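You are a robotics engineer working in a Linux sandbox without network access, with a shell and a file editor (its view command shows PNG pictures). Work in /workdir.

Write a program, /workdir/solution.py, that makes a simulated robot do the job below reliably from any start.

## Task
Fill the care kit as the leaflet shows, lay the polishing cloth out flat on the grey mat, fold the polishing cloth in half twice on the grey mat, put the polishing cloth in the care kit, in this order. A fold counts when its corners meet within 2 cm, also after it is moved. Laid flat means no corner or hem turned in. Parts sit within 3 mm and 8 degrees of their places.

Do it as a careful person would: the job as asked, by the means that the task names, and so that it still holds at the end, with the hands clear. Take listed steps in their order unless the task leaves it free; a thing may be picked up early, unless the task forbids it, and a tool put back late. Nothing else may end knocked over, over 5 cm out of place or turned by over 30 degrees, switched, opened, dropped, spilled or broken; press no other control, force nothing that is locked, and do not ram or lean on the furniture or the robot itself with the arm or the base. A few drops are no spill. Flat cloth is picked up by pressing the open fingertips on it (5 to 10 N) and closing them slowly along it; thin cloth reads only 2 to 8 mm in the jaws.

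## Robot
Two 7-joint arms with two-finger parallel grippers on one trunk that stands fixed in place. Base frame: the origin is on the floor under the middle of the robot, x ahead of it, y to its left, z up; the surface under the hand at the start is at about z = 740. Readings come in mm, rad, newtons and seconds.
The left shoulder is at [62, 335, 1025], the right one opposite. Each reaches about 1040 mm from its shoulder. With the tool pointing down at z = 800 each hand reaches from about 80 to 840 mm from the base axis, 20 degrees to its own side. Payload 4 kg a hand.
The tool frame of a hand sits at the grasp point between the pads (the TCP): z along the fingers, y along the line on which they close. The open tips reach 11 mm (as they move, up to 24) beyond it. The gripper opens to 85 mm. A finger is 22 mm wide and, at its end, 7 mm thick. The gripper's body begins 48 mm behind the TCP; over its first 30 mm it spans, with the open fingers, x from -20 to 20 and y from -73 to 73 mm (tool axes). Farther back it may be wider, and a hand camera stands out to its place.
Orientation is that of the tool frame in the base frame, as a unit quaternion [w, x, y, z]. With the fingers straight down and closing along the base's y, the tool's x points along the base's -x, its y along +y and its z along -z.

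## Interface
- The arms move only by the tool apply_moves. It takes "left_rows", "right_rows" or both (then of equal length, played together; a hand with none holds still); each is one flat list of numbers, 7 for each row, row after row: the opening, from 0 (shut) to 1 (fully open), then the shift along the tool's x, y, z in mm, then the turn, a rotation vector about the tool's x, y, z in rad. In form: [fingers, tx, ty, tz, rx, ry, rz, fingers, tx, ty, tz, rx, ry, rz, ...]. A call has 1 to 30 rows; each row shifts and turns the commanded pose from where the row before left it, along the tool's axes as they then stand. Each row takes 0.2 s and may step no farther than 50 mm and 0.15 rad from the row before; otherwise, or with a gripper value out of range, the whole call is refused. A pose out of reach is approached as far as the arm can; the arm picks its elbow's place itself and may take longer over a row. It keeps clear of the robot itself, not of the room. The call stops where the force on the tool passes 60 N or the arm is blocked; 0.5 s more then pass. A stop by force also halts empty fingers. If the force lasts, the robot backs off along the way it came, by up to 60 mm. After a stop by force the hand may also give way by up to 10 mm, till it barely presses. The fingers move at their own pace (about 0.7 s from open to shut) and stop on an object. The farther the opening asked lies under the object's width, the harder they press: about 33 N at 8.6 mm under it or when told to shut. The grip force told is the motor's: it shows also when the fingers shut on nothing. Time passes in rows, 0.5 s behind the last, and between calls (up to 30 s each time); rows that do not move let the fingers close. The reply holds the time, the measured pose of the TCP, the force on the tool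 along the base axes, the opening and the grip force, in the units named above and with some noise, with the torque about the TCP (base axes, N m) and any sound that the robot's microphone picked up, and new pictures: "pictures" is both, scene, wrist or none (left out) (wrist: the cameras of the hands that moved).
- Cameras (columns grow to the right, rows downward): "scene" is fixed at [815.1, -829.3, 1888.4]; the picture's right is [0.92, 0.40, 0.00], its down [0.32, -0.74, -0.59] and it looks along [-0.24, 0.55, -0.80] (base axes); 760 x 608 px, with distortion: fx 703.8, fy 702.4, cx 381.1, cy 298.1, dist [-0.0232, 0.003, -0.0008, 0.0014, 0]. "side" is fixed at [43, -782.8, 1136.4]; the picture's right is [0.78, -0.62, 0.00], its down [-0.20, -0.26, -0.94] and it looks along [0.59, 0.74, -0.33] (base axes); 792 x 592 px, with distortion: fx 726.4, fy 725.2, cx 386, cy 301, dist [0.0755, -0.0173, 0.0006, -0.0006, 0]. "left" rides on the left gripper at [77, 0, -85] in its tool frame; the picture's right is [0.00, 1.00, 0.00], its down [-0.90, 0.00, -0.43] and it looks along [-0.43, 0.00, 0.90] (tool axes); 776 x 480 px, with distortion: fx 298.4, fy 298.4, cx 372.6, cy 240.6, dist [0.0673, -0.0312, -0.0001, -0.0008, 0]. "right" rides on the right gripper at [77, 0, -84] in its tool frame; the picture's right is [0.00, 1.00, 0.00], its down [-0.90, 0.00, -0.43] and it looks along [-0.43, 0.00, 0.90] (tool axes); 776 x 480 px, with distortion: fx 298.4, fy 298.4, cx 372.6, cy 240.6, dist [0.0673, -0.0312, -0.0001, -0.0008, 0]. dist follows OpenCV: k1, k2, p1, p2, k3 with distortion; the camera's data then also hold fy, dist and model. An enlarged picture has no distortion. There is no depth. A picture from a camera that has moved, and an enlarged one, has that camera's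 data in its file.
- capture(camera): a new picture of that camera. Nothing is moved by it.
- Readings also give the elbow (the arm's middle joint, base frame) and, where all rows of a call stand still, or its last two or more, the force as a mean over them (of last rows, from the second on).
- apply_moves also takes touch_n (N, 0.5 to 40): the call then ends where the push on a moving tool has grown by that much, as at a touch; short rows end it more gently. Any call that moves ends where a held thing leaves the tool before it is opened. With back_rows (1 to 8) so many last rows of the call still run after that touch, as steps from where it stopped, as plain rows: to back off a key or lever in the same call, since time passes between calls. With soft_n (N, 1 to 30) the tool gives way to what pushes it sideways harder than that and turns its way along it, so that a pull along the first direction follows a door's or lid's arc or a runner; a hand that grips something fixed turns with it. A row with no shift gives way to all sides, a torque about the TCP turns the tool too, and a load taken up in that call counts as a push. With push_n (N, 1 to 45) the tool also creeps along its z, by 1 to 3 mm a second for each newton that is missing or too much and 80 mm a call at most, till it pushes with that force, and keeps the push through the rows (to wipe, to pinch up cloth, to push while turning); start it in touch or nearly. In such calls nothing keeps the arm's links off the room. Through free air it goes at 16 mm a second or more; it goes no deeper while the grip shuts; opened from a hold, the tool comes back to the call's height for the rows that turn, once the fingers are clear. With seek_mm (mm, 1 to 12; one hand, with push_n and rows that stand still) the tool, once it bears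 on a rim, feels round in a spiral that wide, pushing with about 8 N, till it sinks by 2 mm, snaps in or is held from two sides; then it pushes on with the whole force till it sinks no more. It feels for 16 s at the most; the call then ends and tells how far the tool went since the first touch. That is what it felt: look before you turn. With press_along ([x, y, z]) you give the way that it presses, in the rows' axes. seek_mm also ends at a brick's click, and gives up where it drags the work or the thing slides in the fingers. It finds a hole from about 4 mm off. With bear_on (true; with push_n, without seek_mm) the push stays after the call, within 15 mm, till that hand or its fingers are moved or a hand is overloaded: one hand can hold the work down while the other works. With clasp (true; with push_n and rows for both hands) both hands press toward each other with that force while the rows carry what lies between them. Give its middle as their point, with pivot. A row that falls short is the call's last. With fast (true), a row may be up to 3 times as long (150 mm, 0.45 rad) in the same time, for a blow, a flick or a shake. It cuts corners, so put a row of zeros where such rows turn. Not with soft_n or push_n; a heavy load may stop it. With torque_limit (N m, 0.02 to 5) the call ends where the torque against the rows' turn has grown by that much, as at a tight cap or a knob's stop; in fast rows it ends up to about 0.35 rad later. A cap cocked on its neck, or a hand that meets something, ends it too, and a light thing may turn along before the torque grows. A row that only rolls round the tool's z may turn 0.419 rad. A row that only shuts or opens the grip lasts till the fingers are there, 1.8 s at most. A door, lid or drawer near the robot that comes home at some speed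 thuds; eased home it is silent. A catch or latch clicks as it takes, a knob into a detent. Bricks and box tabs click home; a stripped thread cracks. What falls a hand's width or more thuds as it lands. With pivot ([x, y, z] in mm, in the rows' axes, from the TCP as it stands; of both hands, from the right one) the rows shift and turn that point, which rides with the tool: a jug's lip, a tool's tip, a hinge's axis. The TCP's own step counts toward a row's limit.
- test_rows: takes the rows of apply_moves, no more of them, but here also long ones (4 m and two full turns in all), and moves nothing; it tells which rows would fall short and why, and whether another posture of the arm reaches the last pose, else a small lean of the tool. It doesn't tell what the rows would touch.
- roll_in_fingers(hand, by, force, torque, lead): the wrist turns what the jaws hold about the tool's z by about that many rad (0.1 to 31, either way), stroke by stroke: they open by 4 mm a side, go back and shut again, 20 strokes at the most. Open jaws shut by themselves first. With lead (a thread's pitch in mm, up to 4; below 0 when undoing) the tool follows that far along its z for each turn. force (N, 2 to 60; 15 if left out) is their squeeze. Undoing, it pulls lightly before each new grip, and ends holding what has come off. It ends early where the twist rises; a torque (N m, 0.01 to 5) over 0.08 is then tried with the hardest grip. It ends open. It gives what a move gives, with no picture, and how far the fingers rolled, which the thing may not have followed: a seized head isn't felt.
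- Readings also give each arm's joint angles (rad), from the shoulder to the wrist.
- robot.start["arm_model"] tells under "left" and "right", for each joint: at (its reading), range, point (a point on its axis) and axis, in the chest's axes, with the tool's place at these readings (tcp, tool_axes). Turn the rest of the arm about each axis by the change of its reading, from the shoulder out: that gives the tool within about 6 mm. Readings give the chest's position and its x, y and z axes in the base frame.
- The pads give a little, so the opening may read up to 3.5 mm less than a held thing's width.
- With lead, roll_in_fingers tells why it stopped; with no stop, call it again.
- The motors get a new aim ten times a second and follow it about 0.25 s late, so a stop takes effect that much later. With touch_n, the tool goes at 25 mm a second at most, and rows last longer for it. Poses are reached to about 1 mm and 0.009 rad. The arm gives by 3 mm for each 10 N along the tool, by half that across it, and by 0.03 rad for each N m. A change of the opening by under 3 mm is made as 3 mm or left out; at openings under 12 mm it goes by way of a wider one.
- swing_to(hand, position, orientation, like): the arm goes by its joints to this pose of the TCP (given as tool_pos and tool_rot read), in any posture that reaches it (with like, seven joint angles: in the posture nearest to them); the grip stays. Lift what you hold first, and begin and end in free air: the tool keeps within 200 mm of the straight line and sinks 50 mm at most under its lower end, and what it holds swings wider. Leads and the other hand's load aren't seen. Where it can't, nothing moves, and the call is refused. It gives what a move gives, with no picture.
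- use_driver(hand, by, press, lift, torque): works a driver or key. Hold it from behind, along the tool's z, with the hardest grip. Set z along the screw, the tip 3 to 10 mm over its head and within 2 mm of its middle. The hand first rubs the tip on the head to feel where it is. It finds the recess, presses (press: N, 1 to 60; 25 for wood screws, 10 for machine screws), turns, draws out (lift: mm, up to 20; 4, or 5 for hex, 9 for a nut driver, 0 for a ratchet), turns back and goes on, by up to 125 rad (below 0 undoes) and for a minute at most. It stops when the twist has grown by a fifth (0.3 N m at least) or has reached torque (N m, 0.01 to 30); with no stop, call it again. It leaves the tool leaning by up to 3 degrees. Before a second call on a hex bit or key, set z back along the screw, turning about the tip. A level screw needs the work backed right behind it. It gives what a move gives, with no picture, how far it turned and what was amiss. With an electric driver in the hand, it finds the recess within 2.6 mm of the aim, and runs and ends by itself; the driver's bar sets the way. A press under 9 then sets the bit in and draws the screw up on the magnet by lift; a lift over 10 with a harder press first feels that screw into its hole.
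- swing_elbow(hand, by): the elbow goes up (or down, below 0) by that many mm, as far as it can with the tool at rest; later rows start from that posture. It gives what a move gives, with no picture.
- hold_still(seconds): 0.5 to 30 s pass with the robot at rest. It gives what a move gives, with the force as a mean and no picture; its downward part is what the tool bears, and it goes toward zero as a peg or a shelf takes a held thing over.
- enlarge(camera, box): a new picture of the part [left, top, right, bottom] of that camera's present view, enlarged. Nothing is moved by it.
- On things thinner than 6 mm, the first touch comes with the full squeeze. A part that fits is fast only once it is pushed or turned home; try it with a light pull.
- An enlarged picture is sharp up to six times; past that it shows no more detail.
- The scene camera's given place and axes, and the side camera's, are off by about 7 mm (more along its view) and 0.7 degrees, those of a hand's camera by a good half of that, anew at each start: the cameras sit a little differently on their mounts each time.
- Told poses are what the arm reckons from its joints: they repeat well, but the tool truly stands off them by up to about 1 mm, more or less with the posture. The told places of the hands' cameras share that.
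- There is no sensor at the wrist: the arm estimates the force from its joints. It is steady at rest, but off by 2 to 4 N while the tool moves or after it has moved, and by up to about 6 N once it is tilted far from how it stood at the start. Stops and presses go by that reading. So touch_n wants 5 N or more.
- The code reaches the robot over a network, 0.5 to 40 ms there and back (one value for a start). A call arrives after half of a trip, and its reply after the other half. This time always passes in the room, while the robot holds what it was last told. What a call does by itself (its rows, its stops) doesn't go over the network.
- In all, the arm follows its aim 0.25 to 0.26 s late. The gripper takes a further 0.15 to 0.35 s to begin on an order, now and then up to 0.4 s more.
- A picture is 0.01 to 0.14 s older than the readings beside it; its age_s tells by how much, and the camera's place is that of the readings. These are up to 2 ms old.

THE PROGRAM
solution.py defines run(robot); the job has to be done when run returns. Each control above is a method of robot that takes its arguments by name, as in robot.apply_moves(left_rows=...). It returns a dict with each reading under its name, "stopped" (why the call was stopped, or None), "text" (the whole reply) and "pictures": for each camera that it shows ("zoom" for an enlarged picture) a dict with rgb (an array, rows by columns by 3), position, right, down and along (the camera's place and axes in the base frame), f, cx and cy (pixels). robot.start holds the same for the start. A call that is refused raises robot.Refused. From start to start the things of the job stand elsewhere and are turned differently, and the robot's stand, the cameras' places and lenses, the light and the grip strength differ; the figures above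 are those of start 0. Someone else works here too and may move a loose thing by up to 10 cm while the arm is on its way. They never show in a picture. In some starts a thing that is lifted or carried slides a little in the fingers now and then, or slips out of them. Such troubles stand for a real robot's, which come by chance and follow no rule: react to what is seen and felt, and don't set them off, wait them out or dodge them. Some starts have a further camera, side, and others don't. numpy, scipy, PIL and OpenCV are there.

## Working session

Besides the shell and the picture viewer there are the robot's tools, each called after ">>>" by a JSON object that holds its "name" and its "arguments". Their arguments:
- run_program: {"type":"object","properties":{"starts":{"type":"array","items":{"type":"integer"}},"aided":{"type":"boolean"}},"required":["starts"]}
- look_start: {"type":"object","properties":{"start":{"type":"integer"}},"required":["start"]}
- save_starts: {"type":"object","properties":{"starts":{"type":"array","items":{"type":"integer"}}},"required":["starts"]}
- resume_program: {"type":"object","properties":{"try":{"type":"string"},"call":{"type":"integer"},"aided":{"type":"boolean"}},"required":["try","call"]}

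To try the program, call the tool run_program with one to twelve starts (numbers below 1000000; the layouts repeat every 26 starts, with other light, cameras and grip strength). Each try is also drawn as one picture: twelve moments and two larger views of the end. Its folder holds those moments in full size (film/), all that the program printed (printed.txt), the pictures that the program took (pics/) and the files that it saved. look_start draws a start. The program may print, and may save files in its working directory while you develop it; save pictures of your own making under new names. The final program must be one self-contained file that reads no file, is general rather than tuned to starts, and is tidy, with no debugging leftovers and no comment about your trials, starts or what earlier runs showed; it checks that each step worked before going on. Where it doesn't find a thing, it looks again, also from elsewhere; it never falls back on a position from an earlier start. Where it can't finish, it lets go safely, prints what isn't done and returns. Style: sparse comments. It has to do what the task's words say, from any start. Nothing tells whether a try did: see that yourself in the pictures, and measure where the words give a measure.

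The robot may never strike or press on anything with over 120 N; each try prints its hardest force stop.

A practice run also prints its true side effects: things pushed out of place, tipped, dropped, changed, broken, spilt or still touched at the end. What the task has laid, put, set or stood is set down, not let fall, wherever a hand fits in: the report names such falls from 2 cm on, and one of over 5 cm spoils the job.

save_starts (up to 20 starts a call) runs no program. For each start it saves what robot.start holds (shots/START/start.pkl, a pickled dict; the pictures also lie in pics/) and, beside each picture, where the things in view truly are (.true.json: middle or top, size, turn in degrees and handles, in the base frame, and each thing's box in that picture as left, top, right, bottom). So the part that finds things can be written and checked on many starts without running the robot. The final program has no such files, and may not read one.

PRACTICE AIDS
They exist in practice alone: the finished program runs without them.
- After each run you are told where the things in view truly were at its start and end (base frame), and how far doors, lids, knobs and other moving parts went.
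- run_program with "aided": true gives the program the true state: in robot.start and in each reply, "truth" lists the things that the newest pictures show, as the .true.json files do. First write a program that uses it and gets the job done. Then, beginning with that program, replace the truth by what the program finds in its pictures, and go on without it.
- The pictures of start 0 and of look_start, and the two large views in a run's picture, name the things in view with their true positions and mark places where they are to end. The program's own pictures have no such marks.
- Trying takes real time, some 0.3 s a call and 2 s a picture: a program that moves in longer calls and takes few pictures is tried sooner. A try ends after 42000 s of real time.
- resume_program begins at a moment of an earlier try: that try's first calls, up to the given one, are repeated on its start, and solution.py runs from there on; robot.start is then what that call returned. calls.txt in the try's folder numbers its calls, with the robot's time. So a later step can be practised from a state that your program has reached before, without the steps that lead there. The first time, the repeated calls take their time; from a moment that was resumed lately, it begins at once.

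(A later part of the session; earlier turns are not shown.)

>>> {"name": "run_program", "arguments": {"starts": [7,19,1,14,0,11,15,4], "aided": true}}

```text
start 7: the program ran to its end; ended at 113 s after 36 calls; force stops 0; side effects: none; picture: runs/015_start7/film.png
truly, at the start (base frame, mm): link tube middle [718.0, 203.0, 769.0], turned 174.0 degrees; cleaner bottle middle [400.0, 178.0, 776.0], turned 180.0 degrees; polish tin middle [541.0, 337.0, 754.0], turned -51.0 degrees; black loupe middle [557.0, 218.0, 757.0], turned 67.0 degrees; polishing cloth middle [546.0, -59.0, 748.0], its own corners [[426.0, -30.0, 741.0], [374.0, -103.0, 742.0], [635.0, -151.0, 741.0], [660.0, 88.0, 742.0]], 44% lying open; grey mat top [565.0, -60.0, 740.0], turned -90.0 degrees; care kit top [507.0, -382.0, 745.0], turned -90.0 degrees; care kit middle [545.0, -382.0, 753.0], turned -90.0 degrees
truly, at the end (base frame, mm): link tube middle [718.0, 203.0, 769.0], turned 174.0 degrees; cleaner bottle middle [400.0, 178.0, 776.0], turned 180.0 degrees; polish tin middle [541.0, 337.0, 754.0], turned -51.0 degrees; black loupe middle [557.0, 218.0, 757.0], turned 67.0 degrees; polishing cloth middle [438.0, -321.0, 759.0], its own corners [[546.0, -324.0, 746.0], [479.0, -387.0, 752.0], [475.0, -412.0, 748.0], [530.0, -343.0, 746.0]], 24% lying open; grey mat top [565.0, -60.0, 740.0], turned -90.0 degrees; care kit top [507.0, -382.0, 745.0], turned -90.0 degrees; care kit middle [545.0, -382.0, 753.0], turned -90.0 degrees; care kit leaflet middle [848.0, -254.0, 873.0], turned -87.0 degrees; steel clamp nut middle [428.0, -744.0, 755.0], turned -90.0 degrees; tool rest middle [495.0, -766.0, 765.0], turned -90.0 degrees; clamp board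 middle [462.0, -766.0, 753.0], turned -90.0 degrees; brass bearing cap middle [568.0, -770.0, 752.0], turned -90.0 degrees

start 19: the program ran to its end; ended at 58 s after 26 calls; force stops 0; side effects: ck cloth is still touched; picture: runs/015_start19/film.png
truly, at the start (base frame, mm): link tube middle [679.0, 487.0, 769.0], turned -84.0 degrees; cleaner bottle middle [479.0, 480.0, 776.0], turned 174.0 degrees; polish tin middle [703.0, 408.0, 754.0], turned 132.0 degrees; black loupe middle [498.0, 306.0, 757.0], turned 138.0 degrees; polishing cloth middle [687.0, 155.0, 747.0], its own corners [[565.0, 168.0, 741.0], [521.0, 91.0, 744.0], [788.0, 74.0, 741.0], [782.0, 315.0, 742.0]], 44% lying open; grey mat top [665.0, 90.0, 740.0], turned -90.0 degrees; care kit top [607.0, -232.0, 745.0], turned -90.0 degrees; care kit middle [645.0, -232.0, 753.0], turned -90.0 degrees
truly, at the end (base frame, mm): link tube middle [679.0, 487.0, 769.0], turned -84.0 degrees; cleaner bottle middle [479.0, 480.0, 776.0], turned 174.0 degrees; polish tin middle [703.0, 408.0, 754.0], turned 132.0 degrees; black loupe middle [498.0, 306.0, 757.0], turned 138.0 degrees; polishing cloth middle [646.0, 69.0, 751.0], its own corners [[507.0, -8.0, 741.0], [494.0, -6.0, 741.0], [793.0, 10.0, 746.0], [794.0, 9.0, 741.0]], 45% lying open; grey mat top [665.0, 90.0, 740.0], turned -90.0 degrees; care kit top [607.0, -232.0, 745.0], turned -90.0 degrees; care kit leaflet middle [953.0, 16.0, 873.0], turned -93.0 degrees; care kit middle [645.0, -232.0, 753.0], turned -90.0 degrees

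start 1: the program ran to its end; ended at 56 s after 30 calls; force stops 0; side effects: none; picture: runs/015_start1/film.png
truly, at the start (base frame, mm): link tube middle [663.0, 289.0, 769.0], turned 45.0 degrees; cleaner bottle middle [741.0, 306.0, 776.0], turned 0.0 degrees; polish tin middle [769.0, 427.0, 754.0], turned 79.0 degrees; black loupe middle [667.0, 229.0, 757.0], turned 131.0 degrees; polishing cloth middle [710.0, -27.0, 748.0], its own corners [[600.0, 24.0, 741.0], [531.0, -37.0, 748.0], [783.0, -134.0, 741.0], [853.0, 94.0, 741.0]], 44% lying open; grey mat top [715.0, -10.0, 740.0], turned -90.0 degrees; care kit top [657.0, -332.0, 745.0], turned -90.0 degrees
truly, at the end (base frame, mm): link tube middle [663.0, 289.0, 769.0], turned 45.0 degrees; cleaner bottle middle [741.0, 306.0, 776.0], turned 0.0 degrees; polish tin middle [769.0, 427.0, 754.0], turned 79.0 degrees; black loupe middle [667.0, 229.0, 757.0], turned 131.0 degrees; polishing cloth middle [683.0, -110.0, 748.0], its own corners [[477.0, -102.0, 747.0], [606.0, -99.0, 742.0], [863.0, -213.0, 746.0], [652.0, -119.0, 740.0]], 38% lying open; grey mat top [715.0, -10.0, 740.0], turned -90.0 degrees; care kit top [657.0, -332.0, 745.0], turned -90.0 degrees; care kit middle [695.0, -332.0, 753.0], turned -90.0 degrees; care kit leaflet middle [1020.0, -83.0, 873.0], turned -90.0 degrees

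start 14: the program ran to its end; ended at 67 s after 26 calls; force stops 0; side effects: ck cloth is still touched; picture: runs/015_start14/film.png
truly, at the start (base frame, mm): link tube middle [388.0, 343.0, 769.0], turned 60.0 degrees; cleaner bottle middle [617.0, 380.0, 776.0], turned 22.0 degrees; polish tin middle [444.0, 495.0, 754.0], turned 142.0 degrees; black loupe middle [621.0, 303.0, 757.0], turned -77.0 degrees; polishing cloth middle [592.0, 107.0, 748.0], its own corners [[471.0, 107.0, 741.0], [433.0, 33.0, 742.0], [697.0, 27.0, 742.0], [673.0, 272.0, 743.0]], 44% lying open; grey mat top [565.0, 90.0, 740.0], turned -90.0 degrees; care kit top [507.0, -232.0, 745.0], turned -90.0 degrees; care kit middle [545.0, -232.0, 753.0], turned -90.0 degrees
truly, at the end (base frame, mm): link tube middle [388.0, 343.0, 769.0], turned 60.0 degrees; cleaner bottle middle [617.0, 380.0, 776.0], turned 22.0 degrees; polish tin middle [444.0, 495.0, 754.0], turned 142.0 degrees; black loupe middle [621.0, 303.0, 757.0], turned -77.0 degrees; polishing cloth middle [548.0, 89.0, 745.0], its own corners [[412.0, 3.0, 741.0], [401.0, 2.0, 741.0], [699.0, 36.0, 746.0], [696.0, 36.0, 741.0]], 49% lying open; grey mat top [565.0, 90.0, 740.0], turned -90.0 degrees; care kit top [507.0, -232.0, 745.0], turned -90.0 degrees; care kit leaflet middle [842.0, -79.0, 873.0], turned -93.0 degrees; care kit middle [545.0, -232.0, 753.0], turned -90.0 degrees

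start 0: the program ran to its end; ended at 45 s after 22 calls; force stops 0; side effects: none; picture: runs/015_start0/film.png
truly, at the start (base frame, mm): link tube middle [605.0, 358.0, 769.0], turned -48.0 degrees; cleaner bottle middle [671.0, 206.0, 776.0], turned 177.0 degrees; polish tin middle [589.0, 259.0, 754.0], turned 154.0 degrees; black loupe middle [766.0, 289.0, 757.0], turned -10.0 degrees; polishing cloth middle [627.0, -71.0, 748.0], its own corners [[506.0, -50.0, 741.0], [457.0, -130.0, 749.0], [724.0, -157.0, 741.0], [728.0, 84.0, 742.0]], 44% lying open; grey mat top [615.0, -60.0, 740.0], turned -90.0 degrees; care kit top [557.0, -382.0, 745.0], turned -90.0 degrees; care kit middle [595.0, -382.0, 753.0], turned -90.0 degrees; care kit leaflet middle [884.0, -69.0, 873.0], turned -89.0 degrees
truly, at the end (base frame, mm): link tube middle [605.0, 358.0, 769.0], turned -48.0 degrees; cleaner bottle middle [671.0, 206.0, 776.0], turned 177.0 degrees; polish tin middle [589.0, 259.0, 754.0], turned 154.0 degrees; black loupe middle [766.0, 289.0, 757.0], turned -10.0 degrees; polishing cloth middle [619.0, -56.0, 741.0], its own corners [[470.0, 84.0, 741.0], [470.0, -208.0, 741.0], [769.0, -197.0, 742.0], [760.0, 99.0, 742.0]], 98% lying open; grey mat top [615.0, -60.0, 740.0], turned -90.0 degrees; care kit top [557.0, -382.0, 745.0], turned -90.0 degrees; care kit leaflet middle [884.0, -69.0, 873.0], turned -89.0 degrees; care kit middle [595.0, -382.0, 753.0], turned -90.0 degrees

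start 11: the program ran to its end; ended at 66 s after 26 calls; force stops 0; side effects: ck cloth is still touched; picture: runs/015_start11/film.png
truly, at the start (base frame, mm): link tube middle [680.0, 305.0, 769.0], turned 121.0 degrees; cleaner bottle middle [550.0, 344.0, 776.0], turned -97.0 degrees; polish tin middle [574.0, 265.0, 754.0], turned -179.0 degrees; black loupe middle [710.0, 255.0, 757.0], turned -129.0 degrees; polishing cloth middle [709.0, 42.0, 748.0], its own corners [[589.0, 17.0, 741.0], [571.0, -70.0, 742.0], [826.0, -7.0, 741.0], [750.0, 224.0, 742.0]], 44% lying open; grey mat top [665.0, 40.0, 740.0], turned -90.0 degrees; care kit top [607.0, -282.0, 745.0], turned -90.0 degrees; care kit middle [645.0, -282.0, 753.0], turned -90.0 degrees
truly, at the end (base frame, mm): link tube middle [680.0, 305.0, 769.0], turned 121.0 degrees; cleaner bottle middle [550.0, 344.0, 776.0], turned -97.0 degrees; polish tin middle [574.0, 265.0, 754.0], turned -179.0 degrees; black loupe middle [710.0, 255.0, 757.0], turned -129.0 degrees; polishing cloth middle [646.0, 31.0, 747.0], its own corners [[505.0, -45.0, 741.0], [493.0, -44.0, 741.0], [793.0, -31.0, 746.0], [796.0, -31.0, 741.0]], 47% lying open; grey mat top [665.0, 40.0, 740.0], turned -90.0 degrees; care kit top [607.0, -282.0, 745.0], turned -90.0 degrees; care kit leaflet middle [970.0, -51.0, 873.0], turned -80.0 degrees; care kit middle [645.0, -282.0, 753.0], turned -90.0 degrees

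start 15: the program ran to its end; ended at 100 s after 36 calls; force stops 0; side effects: none; picture: runs/015_start15/film.png
truly, at the start (base frame, mm): link tube middle [622.0, 295.0, 769.0], turned -102.0 degrees; cleaner bottle middle [617.0, 244.0, 776.0], turned 176.0 degrees; polish tin middle [752.0, 318.0, 754.0], turned -35.0 degrees; black loupe middle [493.0, 286.0, 757.0], turned -165.0 degrees; polishing cloth middle [561.0, 19.0, 748.0], its own corners [[441.0, 35.0, 741.0], [395.0, -40.0, 742.0], [659.0, -67.0, 741.0], [658.0, 176.0, 742.0]], 45% lying open; grey mat top [565.0, -10.0, 740.0], turned -90.0 degrees; care kit top [507.0, -332.0, 745.0], turned -90.0 degrees; care kit middle [545.0, -332.0, 753.0], turned -90.0 degrees
truly, at the end (base frame, mm): link tube middle [622.0, 295.0, 769.0], turned -102.0 degrees; cleaner bottle middle [617.0, 244.0, 776.0], turned 176.0 degrees; polish tin middle [752.0, 318.0, 754.0], turned -35.0 degrees; black loupe middle [493.0, 286.0, 757.0], turned -165.0 degrees; polishing cloth middle [487.0, -327.0, 753.0], its own corners [[557.0, -391.0, 748.0], [561.0, -393.0, 746.0], [543.0, -396.0, 750.0], [556.0, -387.0, 751.0]], 21% lying open; grey mat top [565.0, -10.0, 740.0], turned -90.0 degrees; care kit top [507.0, -332.0, 745.0], turned -90.0 degrees; care kit middle [545.0, -332.0, 753.0], turned -90.0 degrees; steel clamp nut middle [428.0, -694.0, 755.0], turned -90.0 degrees; care kit leaflet middle [867.0, 12.0, 873.0], turned -76.0 degrees; tool rest middle [495.0, -716.0, 765.0], turned -90.0 degrees; clamp board middle [462.0, -716.0, 753.0], turned -90.0 degrees; brass bearing cap middle [568.0, -720.0, 752.0], turned -90.0 degrees

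start 4: the program ran to its end; ended at 111 s after 43 calls; force stops 0; side effects: none; picture: runs/015_start4/film.png
truly, at the start (base frame, mm): link tube middle [554.0, 398.0, 769.0], turned 162.0 degrees; cleaner bottle middle [542.0, 258.0, 776.0], turned -160.0 degrees; polish tin middle [718.0, 300.0, 754.0], turned -124.0 degrees; black loupe middle [609.0, 278.0, 757.0], turned -77.0 degrees; polishing cloth middle [602.0, 53.0, 748.0], its own corners [[488.0, 96.0, 741.0], [424.0, 30.0, 749.0], [683.0, -49.0, 741.0], [736.0, 184.0, 742.0]], 45% lying open; grey mat top [615.0, 40.0, 740.0], turned -90.0 degrees; care kit top [557.0, -282.0, 745.0], turned -90.0 degrees; care kit middle [595.0, -282.0, 753.0], turned -90.0 degrees; care kit leaflet middle [915.0, -130.0, 873.0], turned -79.0 degrees
truly, at the end (base frame, mm): link tube middle [554.0, 398.0, 769.0], turned 162.0 degrees; cleaner bottle middle [542.0, 258.0, 776.0], turned -160.0 degrees; polish tin middle [718.0, 300.0, 754.0], turned -124.0 degrees; black loupe middle [609.0, 278.0, 757.0], turned -77.0 degrees; polishing cloth middle [569.0, -282.0, 748.0], its own corners [[644.0, -356.0, 746.0], [636.0, -359.0, 746.0], [636.0, -351.0, 752.0], [645.0, -352.0, 749.0]], 26% lying open; grey mat top [615.0, 40.0, 740.0], turned -90.0 degrees; care kit top [557.0, -282.0, 745.0], turned -90.0 degrees; care kit middle [595.0, -282.0, 753.0], turned -90.0 degrees; steel clamp nut middle [478.0, -644.0, 755.0], turned -90.0 degrees; care kit leaflet middle [915.0, -130.0, 873.0], turned -79.0 degrees; tool rest middle [545.0, -666.0, 765.0], turned -90.0 degrees; clamp board middle [512.0, -666.0, 753.0], turned -90.0 degrees; brass bearing cap middle [618.0, -670.0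, 752.0], turned -90.0 degrees
```

```bash
cd /workdir; ls; ls dev; cat dev/core0.py; cat dev/lg.sh
```

```text
dev
pics
runs
shots
solution.py
start0
view
core0.py
crop.py
last.sh
lg.sh
mont.py
truth.py
x1.py
x2.py
x3.py
x4.py
x5.py
x6.py
x7.py
x8.py
x9.py
import math, time, re
import numpy as np
import cv2
from scipy.spatial.transform import Rotation as Rot

HANDS = ("left", "right")
UP = np.array([0.0, 0.0, 1.0])
def V(*a): return np.array(a, float)
def aim(az=0.0, lean=0.0, roll=0.0):
    return Rot.from_euler("ZYZ", [az, -lean, roll], degrees=True).as_matrix() @ np.diag([1.0, -1.0, -1.0])

class Rig:
    def __init__(self, robot):
        self.robot = robot; self.r = robot.start
        self.cmd = {h: self.pose(h) for h in HANDS}
        self.grip = {h: (0.0 if self.r[h + "_finger_force"] > 8 else min(1.0, self.r[h + "_grip_width"] / 85)) for h in HANDS}
        self.t0 = time.time(); self.truth = {}; self.note(self.r); self.n = 0
    def note(self, r):
        for t in r.get("truth") or []:
            self.truth[t["name"] + ("_top" if "top" in t else "")] = t
    def pose(self, h):
        q = self.r[h + "_tool_rot"]
        return np.array(self.r[h + "_tool_pos"]), Rot.from_quat([*q[1:], q[0]]).as_matrix()
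    def play(self, paths, **opts):
        n = max(len(p) for p in paths.values())
        for i0 in range(0, n, 30):
            args = {}
            for h, path in paths.items():
                path = (list(path) + [path[-1]] * n)[:n][i0:i0 + 30]
                p, R = self.cmd[h]; rows = []
                for p1, R1, g in path:
                    rows += [g, *(R.T @ (p1 - p)), *Rot.from_matrix(R.T @ R1).as_rotvec()]
                    p, R = p1, R1
                self.cmd[h] = p, R; self.grip[h] = g
                args[h + "_rows"] = [float(v) for v in rows]
            self.r = self.robot.apply_moves(**args, **opts); self.note(self.r); self.n += 1
            for h in paths:
                p, R = self.pose(h)
                if self.r["stopped"] or "push_n" in opts:
                    if not opts and "left the tool" not in self.r["stopped"]: print("  resync", h, (p - self.cmd[h][0]).round(1), self.r["stopped"])
                    self.cmd[h] = p, self.cmd[h][1] if Rot.from_matrix(R.T @ self.cmd[h][1]).magnitude() < 0.03 else R
            if "out of reach" in self.r["text"]:
                l = [l for l in self.r["text"].split("\n") if "out of reach" in l]; print("REACH", l[0][:6], l[0][l[0].index("row"):], [self.r[h + "_tool_pos"] for h in paths])
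                k = int(re.search(r"row (\d+)", l[0])[1]) + i0
                for h in paths: self.cmd[h] = self.pose(h)
                self.bad = getattr(self, "bad", 0) + 1
                if self.bad > 8: raise SystemExit
                if k >= n: return self.r
                rest = {h: (list(p) + [p[-1]] * n)[:n][k:] for h, p in paths.items()}
                lead = self.route([{h: p[0] for h, p in rest.items()}])
                return self.play({h: lead[h] + rest[h][1:] for h in rest}, **opts)
            if self.r["stopped"] and "left the tool" in self.r["stopped"]:
                k = int(re.search(r"row (\d+)", self.r["stopped"])[1]) + i0
                print("   (left the tool, row", k, ")", [(self.r[h + "_tool_pos"], self.r[h + "_grip_width"]) for h in paths])
                rest = {h: (list(p) + [p[-1]] * n)[:n][k - 1:] for h, p in paths.items()}
                lead = self.route([{h: p[0] for h, p in rest.items()}])
                return self.play({h: lead[h] + rest[h][1:] for h in rest}, **opts)
            if self.r["stopped"]: break
        return self.r
    def route(self, legs, step=45.0, turn=0.14):
        """legs: list of dicts hand -> (p, R, g) (None keeps)"""
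        hands = [h for h in HANDS if any(h in l for l in legs)]
        cur = {h: (*self.cmd[h], self.grip[h]) for h in hands}
        out = {h: [] for h in hands}
        for leg in legs:
            n = leg.get("n", 1); st = leg.get("step", step); goal = {}
            for h in hands:
                t = (tuple(leg.get(h, ())) + (None,) * 3)[:3]
                goal[h] = tuple(c if v is None else v for v, c in zip(t, cur[h]))
                n = max(n, math.ceil(np.linalg.norm(goal[h][0] - cur[h][0]) / st), math.ceil(Rot.from_matrix(cur[h][1].T @ goal[h][1]).magnitude() / turn))
            for h in hands:
                (p0, R0, g0), (p1, R1, g1) = cur[h], goal[h]
                rv = Rot.from_matrix(R0.T @ R1).as_rotvec()
                out[h] += [(p0 + (p1 - p0) * s, R0 @ Rot.from_rotvec(rv * s).as_matrix(), g0 + (g1 - g0) * s) for s in np.arange(1, n + 1) / n]
            cur = goal
        return out
    def go(self, *legs, step=45.0, **opts):
        return self.play(self.route(legs, step), **opts)
    def show(self, tag="", hands=HANDS):
        r = self.r
        print(f"[{self.n}] t={r['t']} rt={time.time()-self.t0:.0f} {tag}", *[f"| {h[0]} p={r[h+'_tool_pos']} F={r[h+'_contact_force']} w={r[h+'_grip_width']} gf={r[h+'_finger_force']}" for h in hands],
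              *[l[:90] for l in r["text"].split("\n") if not l.startswith(("left_", "right_", "chest", "t:")) and "joints allow" not in l])
    def snap(self, cam, centre=None, half=150):
        self.n += 1
        if centre is None:
            r = self.robot.capture(camera=cam)
        else:
            c = self.cams[cam]; d = centre - c["position"]; z = d @ c["along"]
            u, v = c["cx"] + c["f"] * d @ c["right"] / z, c["cy"] + c["f"] * d @ c["down"] / z
            k = half * c["f"] / z; H, W = c["rgb"].shape[:2]
            r = self.robot.enlarge(camera=cam, box=[int(max(0, u - k)), int(max(0, v - k * .78)), int(min(W, u + k)), int(min(H, v + k * .78))])
        self.note(r)
        return list(r["pictures"].values())[0]
    def cloth(self, tag=""):
        c = self.truth["polishing cloth"]
        print("   cloth", tag, c["own_corners"], "open", c["lies_open"], "top", c["top_z"])
        return np.array(c["own_corners"])
    def face(self):
        mid = {}
        for h in HANDS:
            j = self.r[h + "_joint angles"][6]
            mid[h] = (None, aim(90 if j * (1 if h == "right" else -1) > 0 else -90))
        self.go(mid, {h: (None, aim()) for h in HANDS})

SH = {"left": V(62, 335, 1025), "right": V(62, -335, 1025)}
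def unit(v): return v / np.linalg.norm(v)
def ext(w): return 24.0 + math.sqrt(57.15 ** 2 - (w / 2 - 6) ** 2) - 56.83
def at(p, R, w=0.0):
    return V(*p) - R[:, 2] * ext(w) + UP * (11 * abs(R[2, 0]) + (w / 2 + 5) * abs(R[2, 1])) + V(*R[:2, 0], 0) * 6 * np.clip(R[2, 0] * 4, -1, 1)
def need(h, p, az, lim=712):
    for l in range(0, 70, 2):
        R = aim(az, l)
        if np.linalg.norm(at(p, R) - 309.5 * R[:, 2] - SH[h]) < lim: return l
    return 70
def radial(h, p): return math.degrees(math.atan2(p[1] - SH[h][1], p[0] - SH[h][0]))
def pinch(g, P, R, w, press=2.0, n=6, pre=()):
    H = list(P)
    g.go(*pre, {h: (at(P[h] + UP * 8, R[h], w), R[h], w / 85) for h in H}, {**{h: (at(P[h] - UP * press * .6, R[h], w),) for h in H}, "n": 2}); g.show("down", H)
    z = {h: g.pose(h)[0][2] - (at(P[h], R[h], w)[2]) for h in H}; print("   contact", z)
    g.cmd.update({h: (at(P[h] - UP * press * .6, R[h], w), R[h]) for h in H}) if False else None
    ws = np.linspace(w, 0, n + 1)
    g.play({h: [(at(P[h] + UP * (z[h] - press + 0.06 * i), R[h], x), R[h], x / 85) for i, x in enumerate([*ws[1:], 0])] for h in H}); g.show("pinch", H)
import os
def startno(): return int(re.search(r"start(\d+)", os.getcwd())[1])
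def deg(v): return math.degrees(math.atan2(v[1], v[0]))
def wrap(a, m=360): return (a + m / 2) % m - m / 2
def zoomtip(g, h, k=90):
    g.n += 1
    r = g.robot.enlarge(camera=h, box=[375 - k * 3 // 2, 285 - k, 375 + k * 3 // 2, 285 + k]); g.note(r)
import builtins
def print(*a): 
    with open("log.txt", "a") as f: builtins.print(*a, file=f)
def pinch2(g, P, R, w, press=2.6, n=4, draw=None, pre=(), pics=None):
    H = list(P); draw = draw or {h: V(0, 0, 0) for h in H}
    g.go(*pre, {h: (at(P[h] + UP * 14, R[h], w), R[h], w / 85) for h in H}, **({"pictures": pics} if pics else {}))
    path = {}
    for h in H:
        path[h] = [(at(P[h] + UP * z, R[h], w), R[h], w / 85) for z in (5, 0, -press, -press)]
        for i, x in enumerate([*np.linspace(w, 0, n + 1)[1:], 0, 0]):
            path[h].append((at(P[h] - UP * press + draw[h] * (1 - x / w), R[h], x) + R[h][:, 0] * (0.6 if i % 2 == 0 else 0) * V(1, 1, 0), R[h], x / 85))
    g.play(path); g.show("pinch", H)
def tip(g, h):
    p, R = g.cmd[h]; return p - at(V(0, 0, 0), R)
def release(g, w=30, **kw):
    B = {h: g.cmd[h][0] for h in HANDS}
    g.go({**{h: (B[h] + UP * 2, None, w / 85) for h in HANDS}, "n": 3}, {**{h: (B[h] + UP * 3,) for h in HANDS}, "n": 1}, {**{h: (B[h] + UP * 40,) for h in HANDS}, "step": 14}, *kw.pop("then", ()), **kw)
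def view(g, M, tag):
    g.snap("side", M, 230); return g.cloth(tag)
def tilt(R, axis, a): return Rot.from_rotvec(np.array(axis, float) * math.radians(a)).as_matrix() @ R
S = {"left": 1, "right": -1}

def runno(): return int(re.search(r"(\d+)_start", os.getcwd())[1])
def dirv(a): return V(math.cos(math.radians(a)),math.sin(math.radians(a)),0)
def resumed(robot):
    g=Rig(robot); g.cams={}
    for c in ('scene','side'): g.cams[c]=g.snap(c)
    return g,V(*g.truth['grey mat_top']['top'])
#!/bin/bash
# compact log view
for d in "$@"; do echo "== $d"; grep -v -e '^left_' -e '^right_' -e '^chest' -e '^t:' -e 'joints allow' runs/$d/log.txt | sed 's/ p=\[[^]]*\]//g; s/\.0\([],]\)/\1/g; s/rt=[0-9]* //; s/, /,/g' | cut -c1-170; done
```

```bash
cd /workdir; cat dev/x9.py; ls runs | tail -20
```

```text
def held(g,H=HANDS):
    if min(g.r[h+'_grip_width'] for h in H)<0.2: print('MISSED'); raise SystemExit
def over(M): return {h:(M+V(-60,S[h]*120,240),aim(0,25)) for h in HANDS}
def unpinch(g,P,R,w,press=2.4,n=4,then=(),shift=None,**kw):
    path={}
    for h in P:
        d=shift[h] if shift else V(0,0,0)
        path[h]=[(at(P[h]+UP*z,R[h]),R[h],0) for z in (3,-press,-press)]
        path[h]+=[(at(P[h]-UP*press+d*x/w,R[h],x),R[h],x/85) for x in [*np.linspace(0,w,n+1)[1:],w,w]]
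        path[h]+=[(at(P[h]+d+UP*z,R[h],w),R[h],w/85) for z in (3,12,30)]
    g.play(path); g.show('unpinched',list(P))
    if then: g.go(*then,**kw)

def pull(g): return (g.r['right_contact_force'][1]-g.r['left_contact_force'][1])/2
def gather(g,P,R,w,press=3.2,pre=(),tries=2):
    H=list(P); g.go(*pre,{h:(at(P[h]+UP*14,R[h],w),R[h],w/85) for h in H}); path={}
    for h in H:
        path[h]=[(at(P[h]+UP*z,R[h],w),R[h],w/85) for z in (5,0,-press,-press)]
        path[h]+=[(at(P[h]-UP*press,R[h],x),R[h],x/85) for x in np.linspace(w,13,int((w-13)/6)+1)[1:]]
        path[h]+=[(at(P[h]-UP*press*.6,R[h],0),R[h],0)]*2
    g.play(path); g.show('gather',H)
    miss=[h for h in H if g.r[h+'_grip_width']<0.3]
    if miss and tries: gather(g,{h:P[h] for h in miss},R,w+8,press,pre=[{h:(at(P[h]+UP*14,R[h]),) for h in miss}],tries=tries-1)
def pass1(g,M,w):
    C=g.cloth(); a=deg(C[2]-C[3]); P={};R={};AZ={};E={}
    E['left']=a+30; E['right']=deg(C[0]-C[2])-19-45
    P['left']=C[3]+dirv(E['left'])*(w/2+13)+dirv(E['left']-90)*12; P['right']=C[2]+dirv(E['right'])*(w/2+12)+dirv(E['right']+90)*12
    AZ={'left':E['left']+90,'right':E['right']-90}; half=138-w
    for h in HANDS: P[h][2]=741; R[h]=aim(AZ[h],max(10,need(h,P[h],AZ[h])))
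    gather(g,P,R,w,pre=[{h:(at(P[h]+UP*120,R[h]),R[h],w/85) for h in HANDS}]); held(g)
    R={h:aim(0,20) for h in HANDS}
    def both(x,z,half): return {h:(at(M+V(x,S[h]*half,z),R[h]),R[h]) for h in HANDS}
    g.go({h:(g.cmd[h][0]+V(-10,0,40),) for h in HANDS},both(-70,220,half-10),both(-170,305,half-6),{**both(-170,305,half-6),'n':3},step=45)
    f0=pull(g); half-=6
    for i in range(9):
        half+=3; g.go(both(-170,305,half),{**both(-170,305,half),'n':2})
        if pull(g)-f0>3: break
    print('half',half); x=120
    g.go(both(-165,275,half),both(-60,170,half),both(40,70,half),both(x-25,16,half),{**both(x,6,half),'step':10},step=35)
    R={h:aim(0,max(20,need(h,M+V(x,S[h]*(half+25),0),0))) for h in HANDS}; wide=w+12
    unpinch(g,{h:M+V(x,S[h]*half,1) for h in HANDS},R,wide,n=5,shift={h:V(0,S[h]*wide/2,0) for h in HANDS},then=[over(M)],pictures='wrist')
    return view(g,M,'pass1')
def tug(g,M,C):
    P={'left':C[3]+V(-9,-11,0),'right':C[2]+V(-9,11,0)}; lack=max(0,302-np.linalg.norm(C[2]-C[3]))
    for h in HANDS: P[h][2]=741
    R={h:aim(0,max(12,need(h,P[h]+V(15,0,0),0))) for h in HANDS}
    def both(d,z): return {h:(at(P[h]+V(12*d,S[h]*lack/2*d,z),R[h]),R[h],0) for h in HANDS}
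    g.go(both(0,25),{**both(0,-1.8),'step':9},both(0,-1.8),{**both(1,-1.8),'n':5},both(1,-1.8)); g.show('tug')
    g.go({**both(1,20),'step':10},over(M),pictures='wrist'); return view(g,M,'tug')
def fold1(g,M,C,w=36):
    near,far=(C[0]+C[1])/2,(C[2]+C[3])/2; d=unit((far-near)*V(1,1,0)); az=deg(d)
    P={'left':far-d*7,'right':near+d*13}
    for h in HANDS: P[h][2]=741
    l=max(5,need('left',P['left']+V(0,-110,150),az)); R={'left':aim(az,l),'right':aim(az,5)}; LL={'left':l,'right':5}; print('lean',l)
    gather(g,P,R,w,pre=[{'right':(at(P['right']+V(0,-100,120),R['right']),R['right']),'left':(at(P['left']+V(0,100,150),R['left']),R['left'])},{h:(at(P[h]+UP*80,R[h]),R[h],w/85) for h in HANDS}]); held(g)
    half=np.linalg.norm(P['left']-P['right'])/2
    def both(y,z,t):
        Q={h:tilt(aim(0,LL[h]),(1,0,0),-t) for h in HANDS}
        return {h:(at(M+V(-20+S[h]*half,y,z),Q[h]),Q[h]) for h in HANDS}
    g.go({h:(g.cmd[h][0]+V(0,0,135),) for h in HANDS},both(-110,148,0),step=35)
    g.go(both(-110,140,0),both(-55,108,8),both(5,58,25),both(60,10,45),{**both(75,3,45),'step':10},step=25); g.show('laid')
    B={h:g.cmd[h][0] for h in HANDS}
    g.go({**{h:(B[h]+UP*3,None,12/85) for h in HANDS},'n':3},{**{h:(B[h]+V(0,36,16),) for h in HANDS},'step':12},{'left':(B['left']+V(0,80,140),),'right':(B['right']+V(0,-60,140),)},over(M),pictures='wrist')
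    return view(g,M,'fold1')
def sides(az,t,lr): return {h:tilt(aim(az-90*S[h],lr if h=='right' else 48-lr),(math.sin(math.radians(az)),-math.cos(math.radians(az)),0),t) for h in HANDS}
def dist(h,p,R): return np.linalg.norm(at(p,R)-309.5*R[:,2]-SH[h])
def maxtilt(c,half,lr):
    return next((t for t in range(45,0,-5) if all(dist(h,c+V(0,S[h]*half,0),Q)>285 for h,Q in sides(0,t,lr).items())),0)
def mintilt(c,half,lr):
    return next((t for t in range(0,60,5) if all(dist(h,c+V(0,S[h]*half,0),Q)<705 for h,Q in sides(0,t,lr).items())),60)
def laydown(g,end,half,L,lr,tag,lift):
    t1=maxtilt(end+V(-35,0,15),half,lr); t0=mintilt(end+V(L+45,0,L+20),half,lr); print('tilts',t0,t1)
    def both(s,z,t): return {h:(at(end+V(s,S[h]*half,z),Q),Q) for h,Q in sides(0,t0+(t1-t0)*t,lr).items()}
    g.go(*lift,both(L+45,L+45 if tag=='kit' else L+22,0),step=35); g.show('up')
    g.snap('side',end+V(L+30,0,80),170); g.cloth('hang')
    g.go(both(L+45,L+10,0),both(L-8,L-22,.2),both(62,52,.6),both(15,11,1),{**both(0,5,1),'step':10},step=25); g.show('laid')
    B={h:g.cmd[h][0] for h in HANDS}
    g.go({**{h:(B[h]+UP*4,None,14/85) for h in HANDS},'n':3},{**{h:(B[h]+V(-36,0,20),) for h in HANDS},'step':12},{h:(B[h]+V(-10,S[h]*25,140),) for h in HANDS})
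    return t1
def fold2(g,M,C,w,lr):
    far,near=(C[2]+C[3])/2,(C[0]+C[1])/2; d=unit((far-near)*V(1,1,0)); az=deg(d); n=V(-d[1],d[0],0)
    mid=(far+near)/2; P={'right':mid+n*8,'left':mid+n*134}
    for h in HANDS: P[h][2]=742
    R=sides(az,0,lr)
    gather(g,P,R,w,pre=[{h:(at(P[h]+UP*80,R[h]),R[h],w/85) for h in HANDS}]); held(g)
    half=np.linalg.norm(P['left']-P['right'])/2; end=M+V(-40,0,0)
    t=laydown(g,end,half,150-w/2,lr,'mat',[{h:(g.cmd[h][0]+V(0,0,150-w/2),) for h in HANDS}])
    g.go({'left':(M+V(-60,300,240),aim(0,25)),'right':(M+V(-80,0,200),aim(0,25))},pictures='wrist')
    return view(g,M,'fold2'),end,half,t
def transfer(g,M,end,half,t,wf,lr,mode):
    K=M+V(-58,-322,5); apex=end+V(-wf/2+2,0,0); R=sides(0,0,lr)
    if mode[0]=='top':
        w=mode[1]; P={h:apex+V(9+w/2,S[h]*half,4) for h in HANDS}
        gather(g,P,R,w,press=4.5,pre=[{h:(at(P[h]+V(0,S[h]*30,120),R[h]),R[h],w/85) for h in HANDS},{h:(at(P[h]+UP*45,R[h],w),) for h in HANDS}],tries=0); L=150-9-w
    else:
        w=mode[1]; t=min(t,mode[2]); Q=sides(0,t,lr); c=math.cos(math.radians(t))
        def low(x,z,w): return {h:(at(apex+V(x+c*w/2,S[h]*half,z),Q[h],w),Q[h],w/85) for h in HANDS}
        g.go({h:(at(apex+V(0,S[h]*(half+30),120),Q[h]),Q[h],w/85) for h in HANDS},low(-18,40,w),{**low(-18,0,w),'step':10},{**low(12,0,w),'step':8},{**low(18,0,12),'n':5},{**low(18,1,0),'n':1},low(18,1,0)); g.show('scoop'); L=150-22
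    held(g); g.snap('side',apex+V(40,0,10),110)
    laydown(g,K+V(-48,0,0),half,L,lr,'kit',[{h:(g.cmd[h][0]+V(50,0,L+45),) for h in HANDS}])
    g.go({'left':(M+V(-60,100,280),aim(0,25)),'right':(K+V(-20,0,200),aim(0,25))},pictures='wrist'); view(g,K,'kit')
VAR={7:(34,50,22,('top',50)),19:(38,62,22,('scoop',36,40)),1:(34,62,22,('top',60)),14:(38,50,14,('scoop',44,25)),
     0:(34,56,14,('top',44)),11:(38,56,22,('scoop',44,45)),15:(34,44,22,('top',56)),4:(38,50,22,('scoop',36,45))}
def run(robot):
    g=Rig(robot); g.cams=robot.start['pictures']; M=V(*g.truth['grey mat_top']['top']); v=VAR[startno()%26]; print(v)
    g.face()
    C=pass1(g,M,v[0])
    C=tug(g,M,C)
    C=fold1(g,M,C)
    C,end,half,t=fold2(g,M,C,v[1],v[2])
    transfer(g,M,end,half,t,v[1],v[2],v[3])
011_start33
011_start59
011_start7
011_start85
012_start59
013_start59
014_start111
014_start137
014_start33
014_start59
014_start7
014_start85
015_start0
015_start1
015_start11
015_start14
015_start15
015_start19
015_start4
015_start7
```

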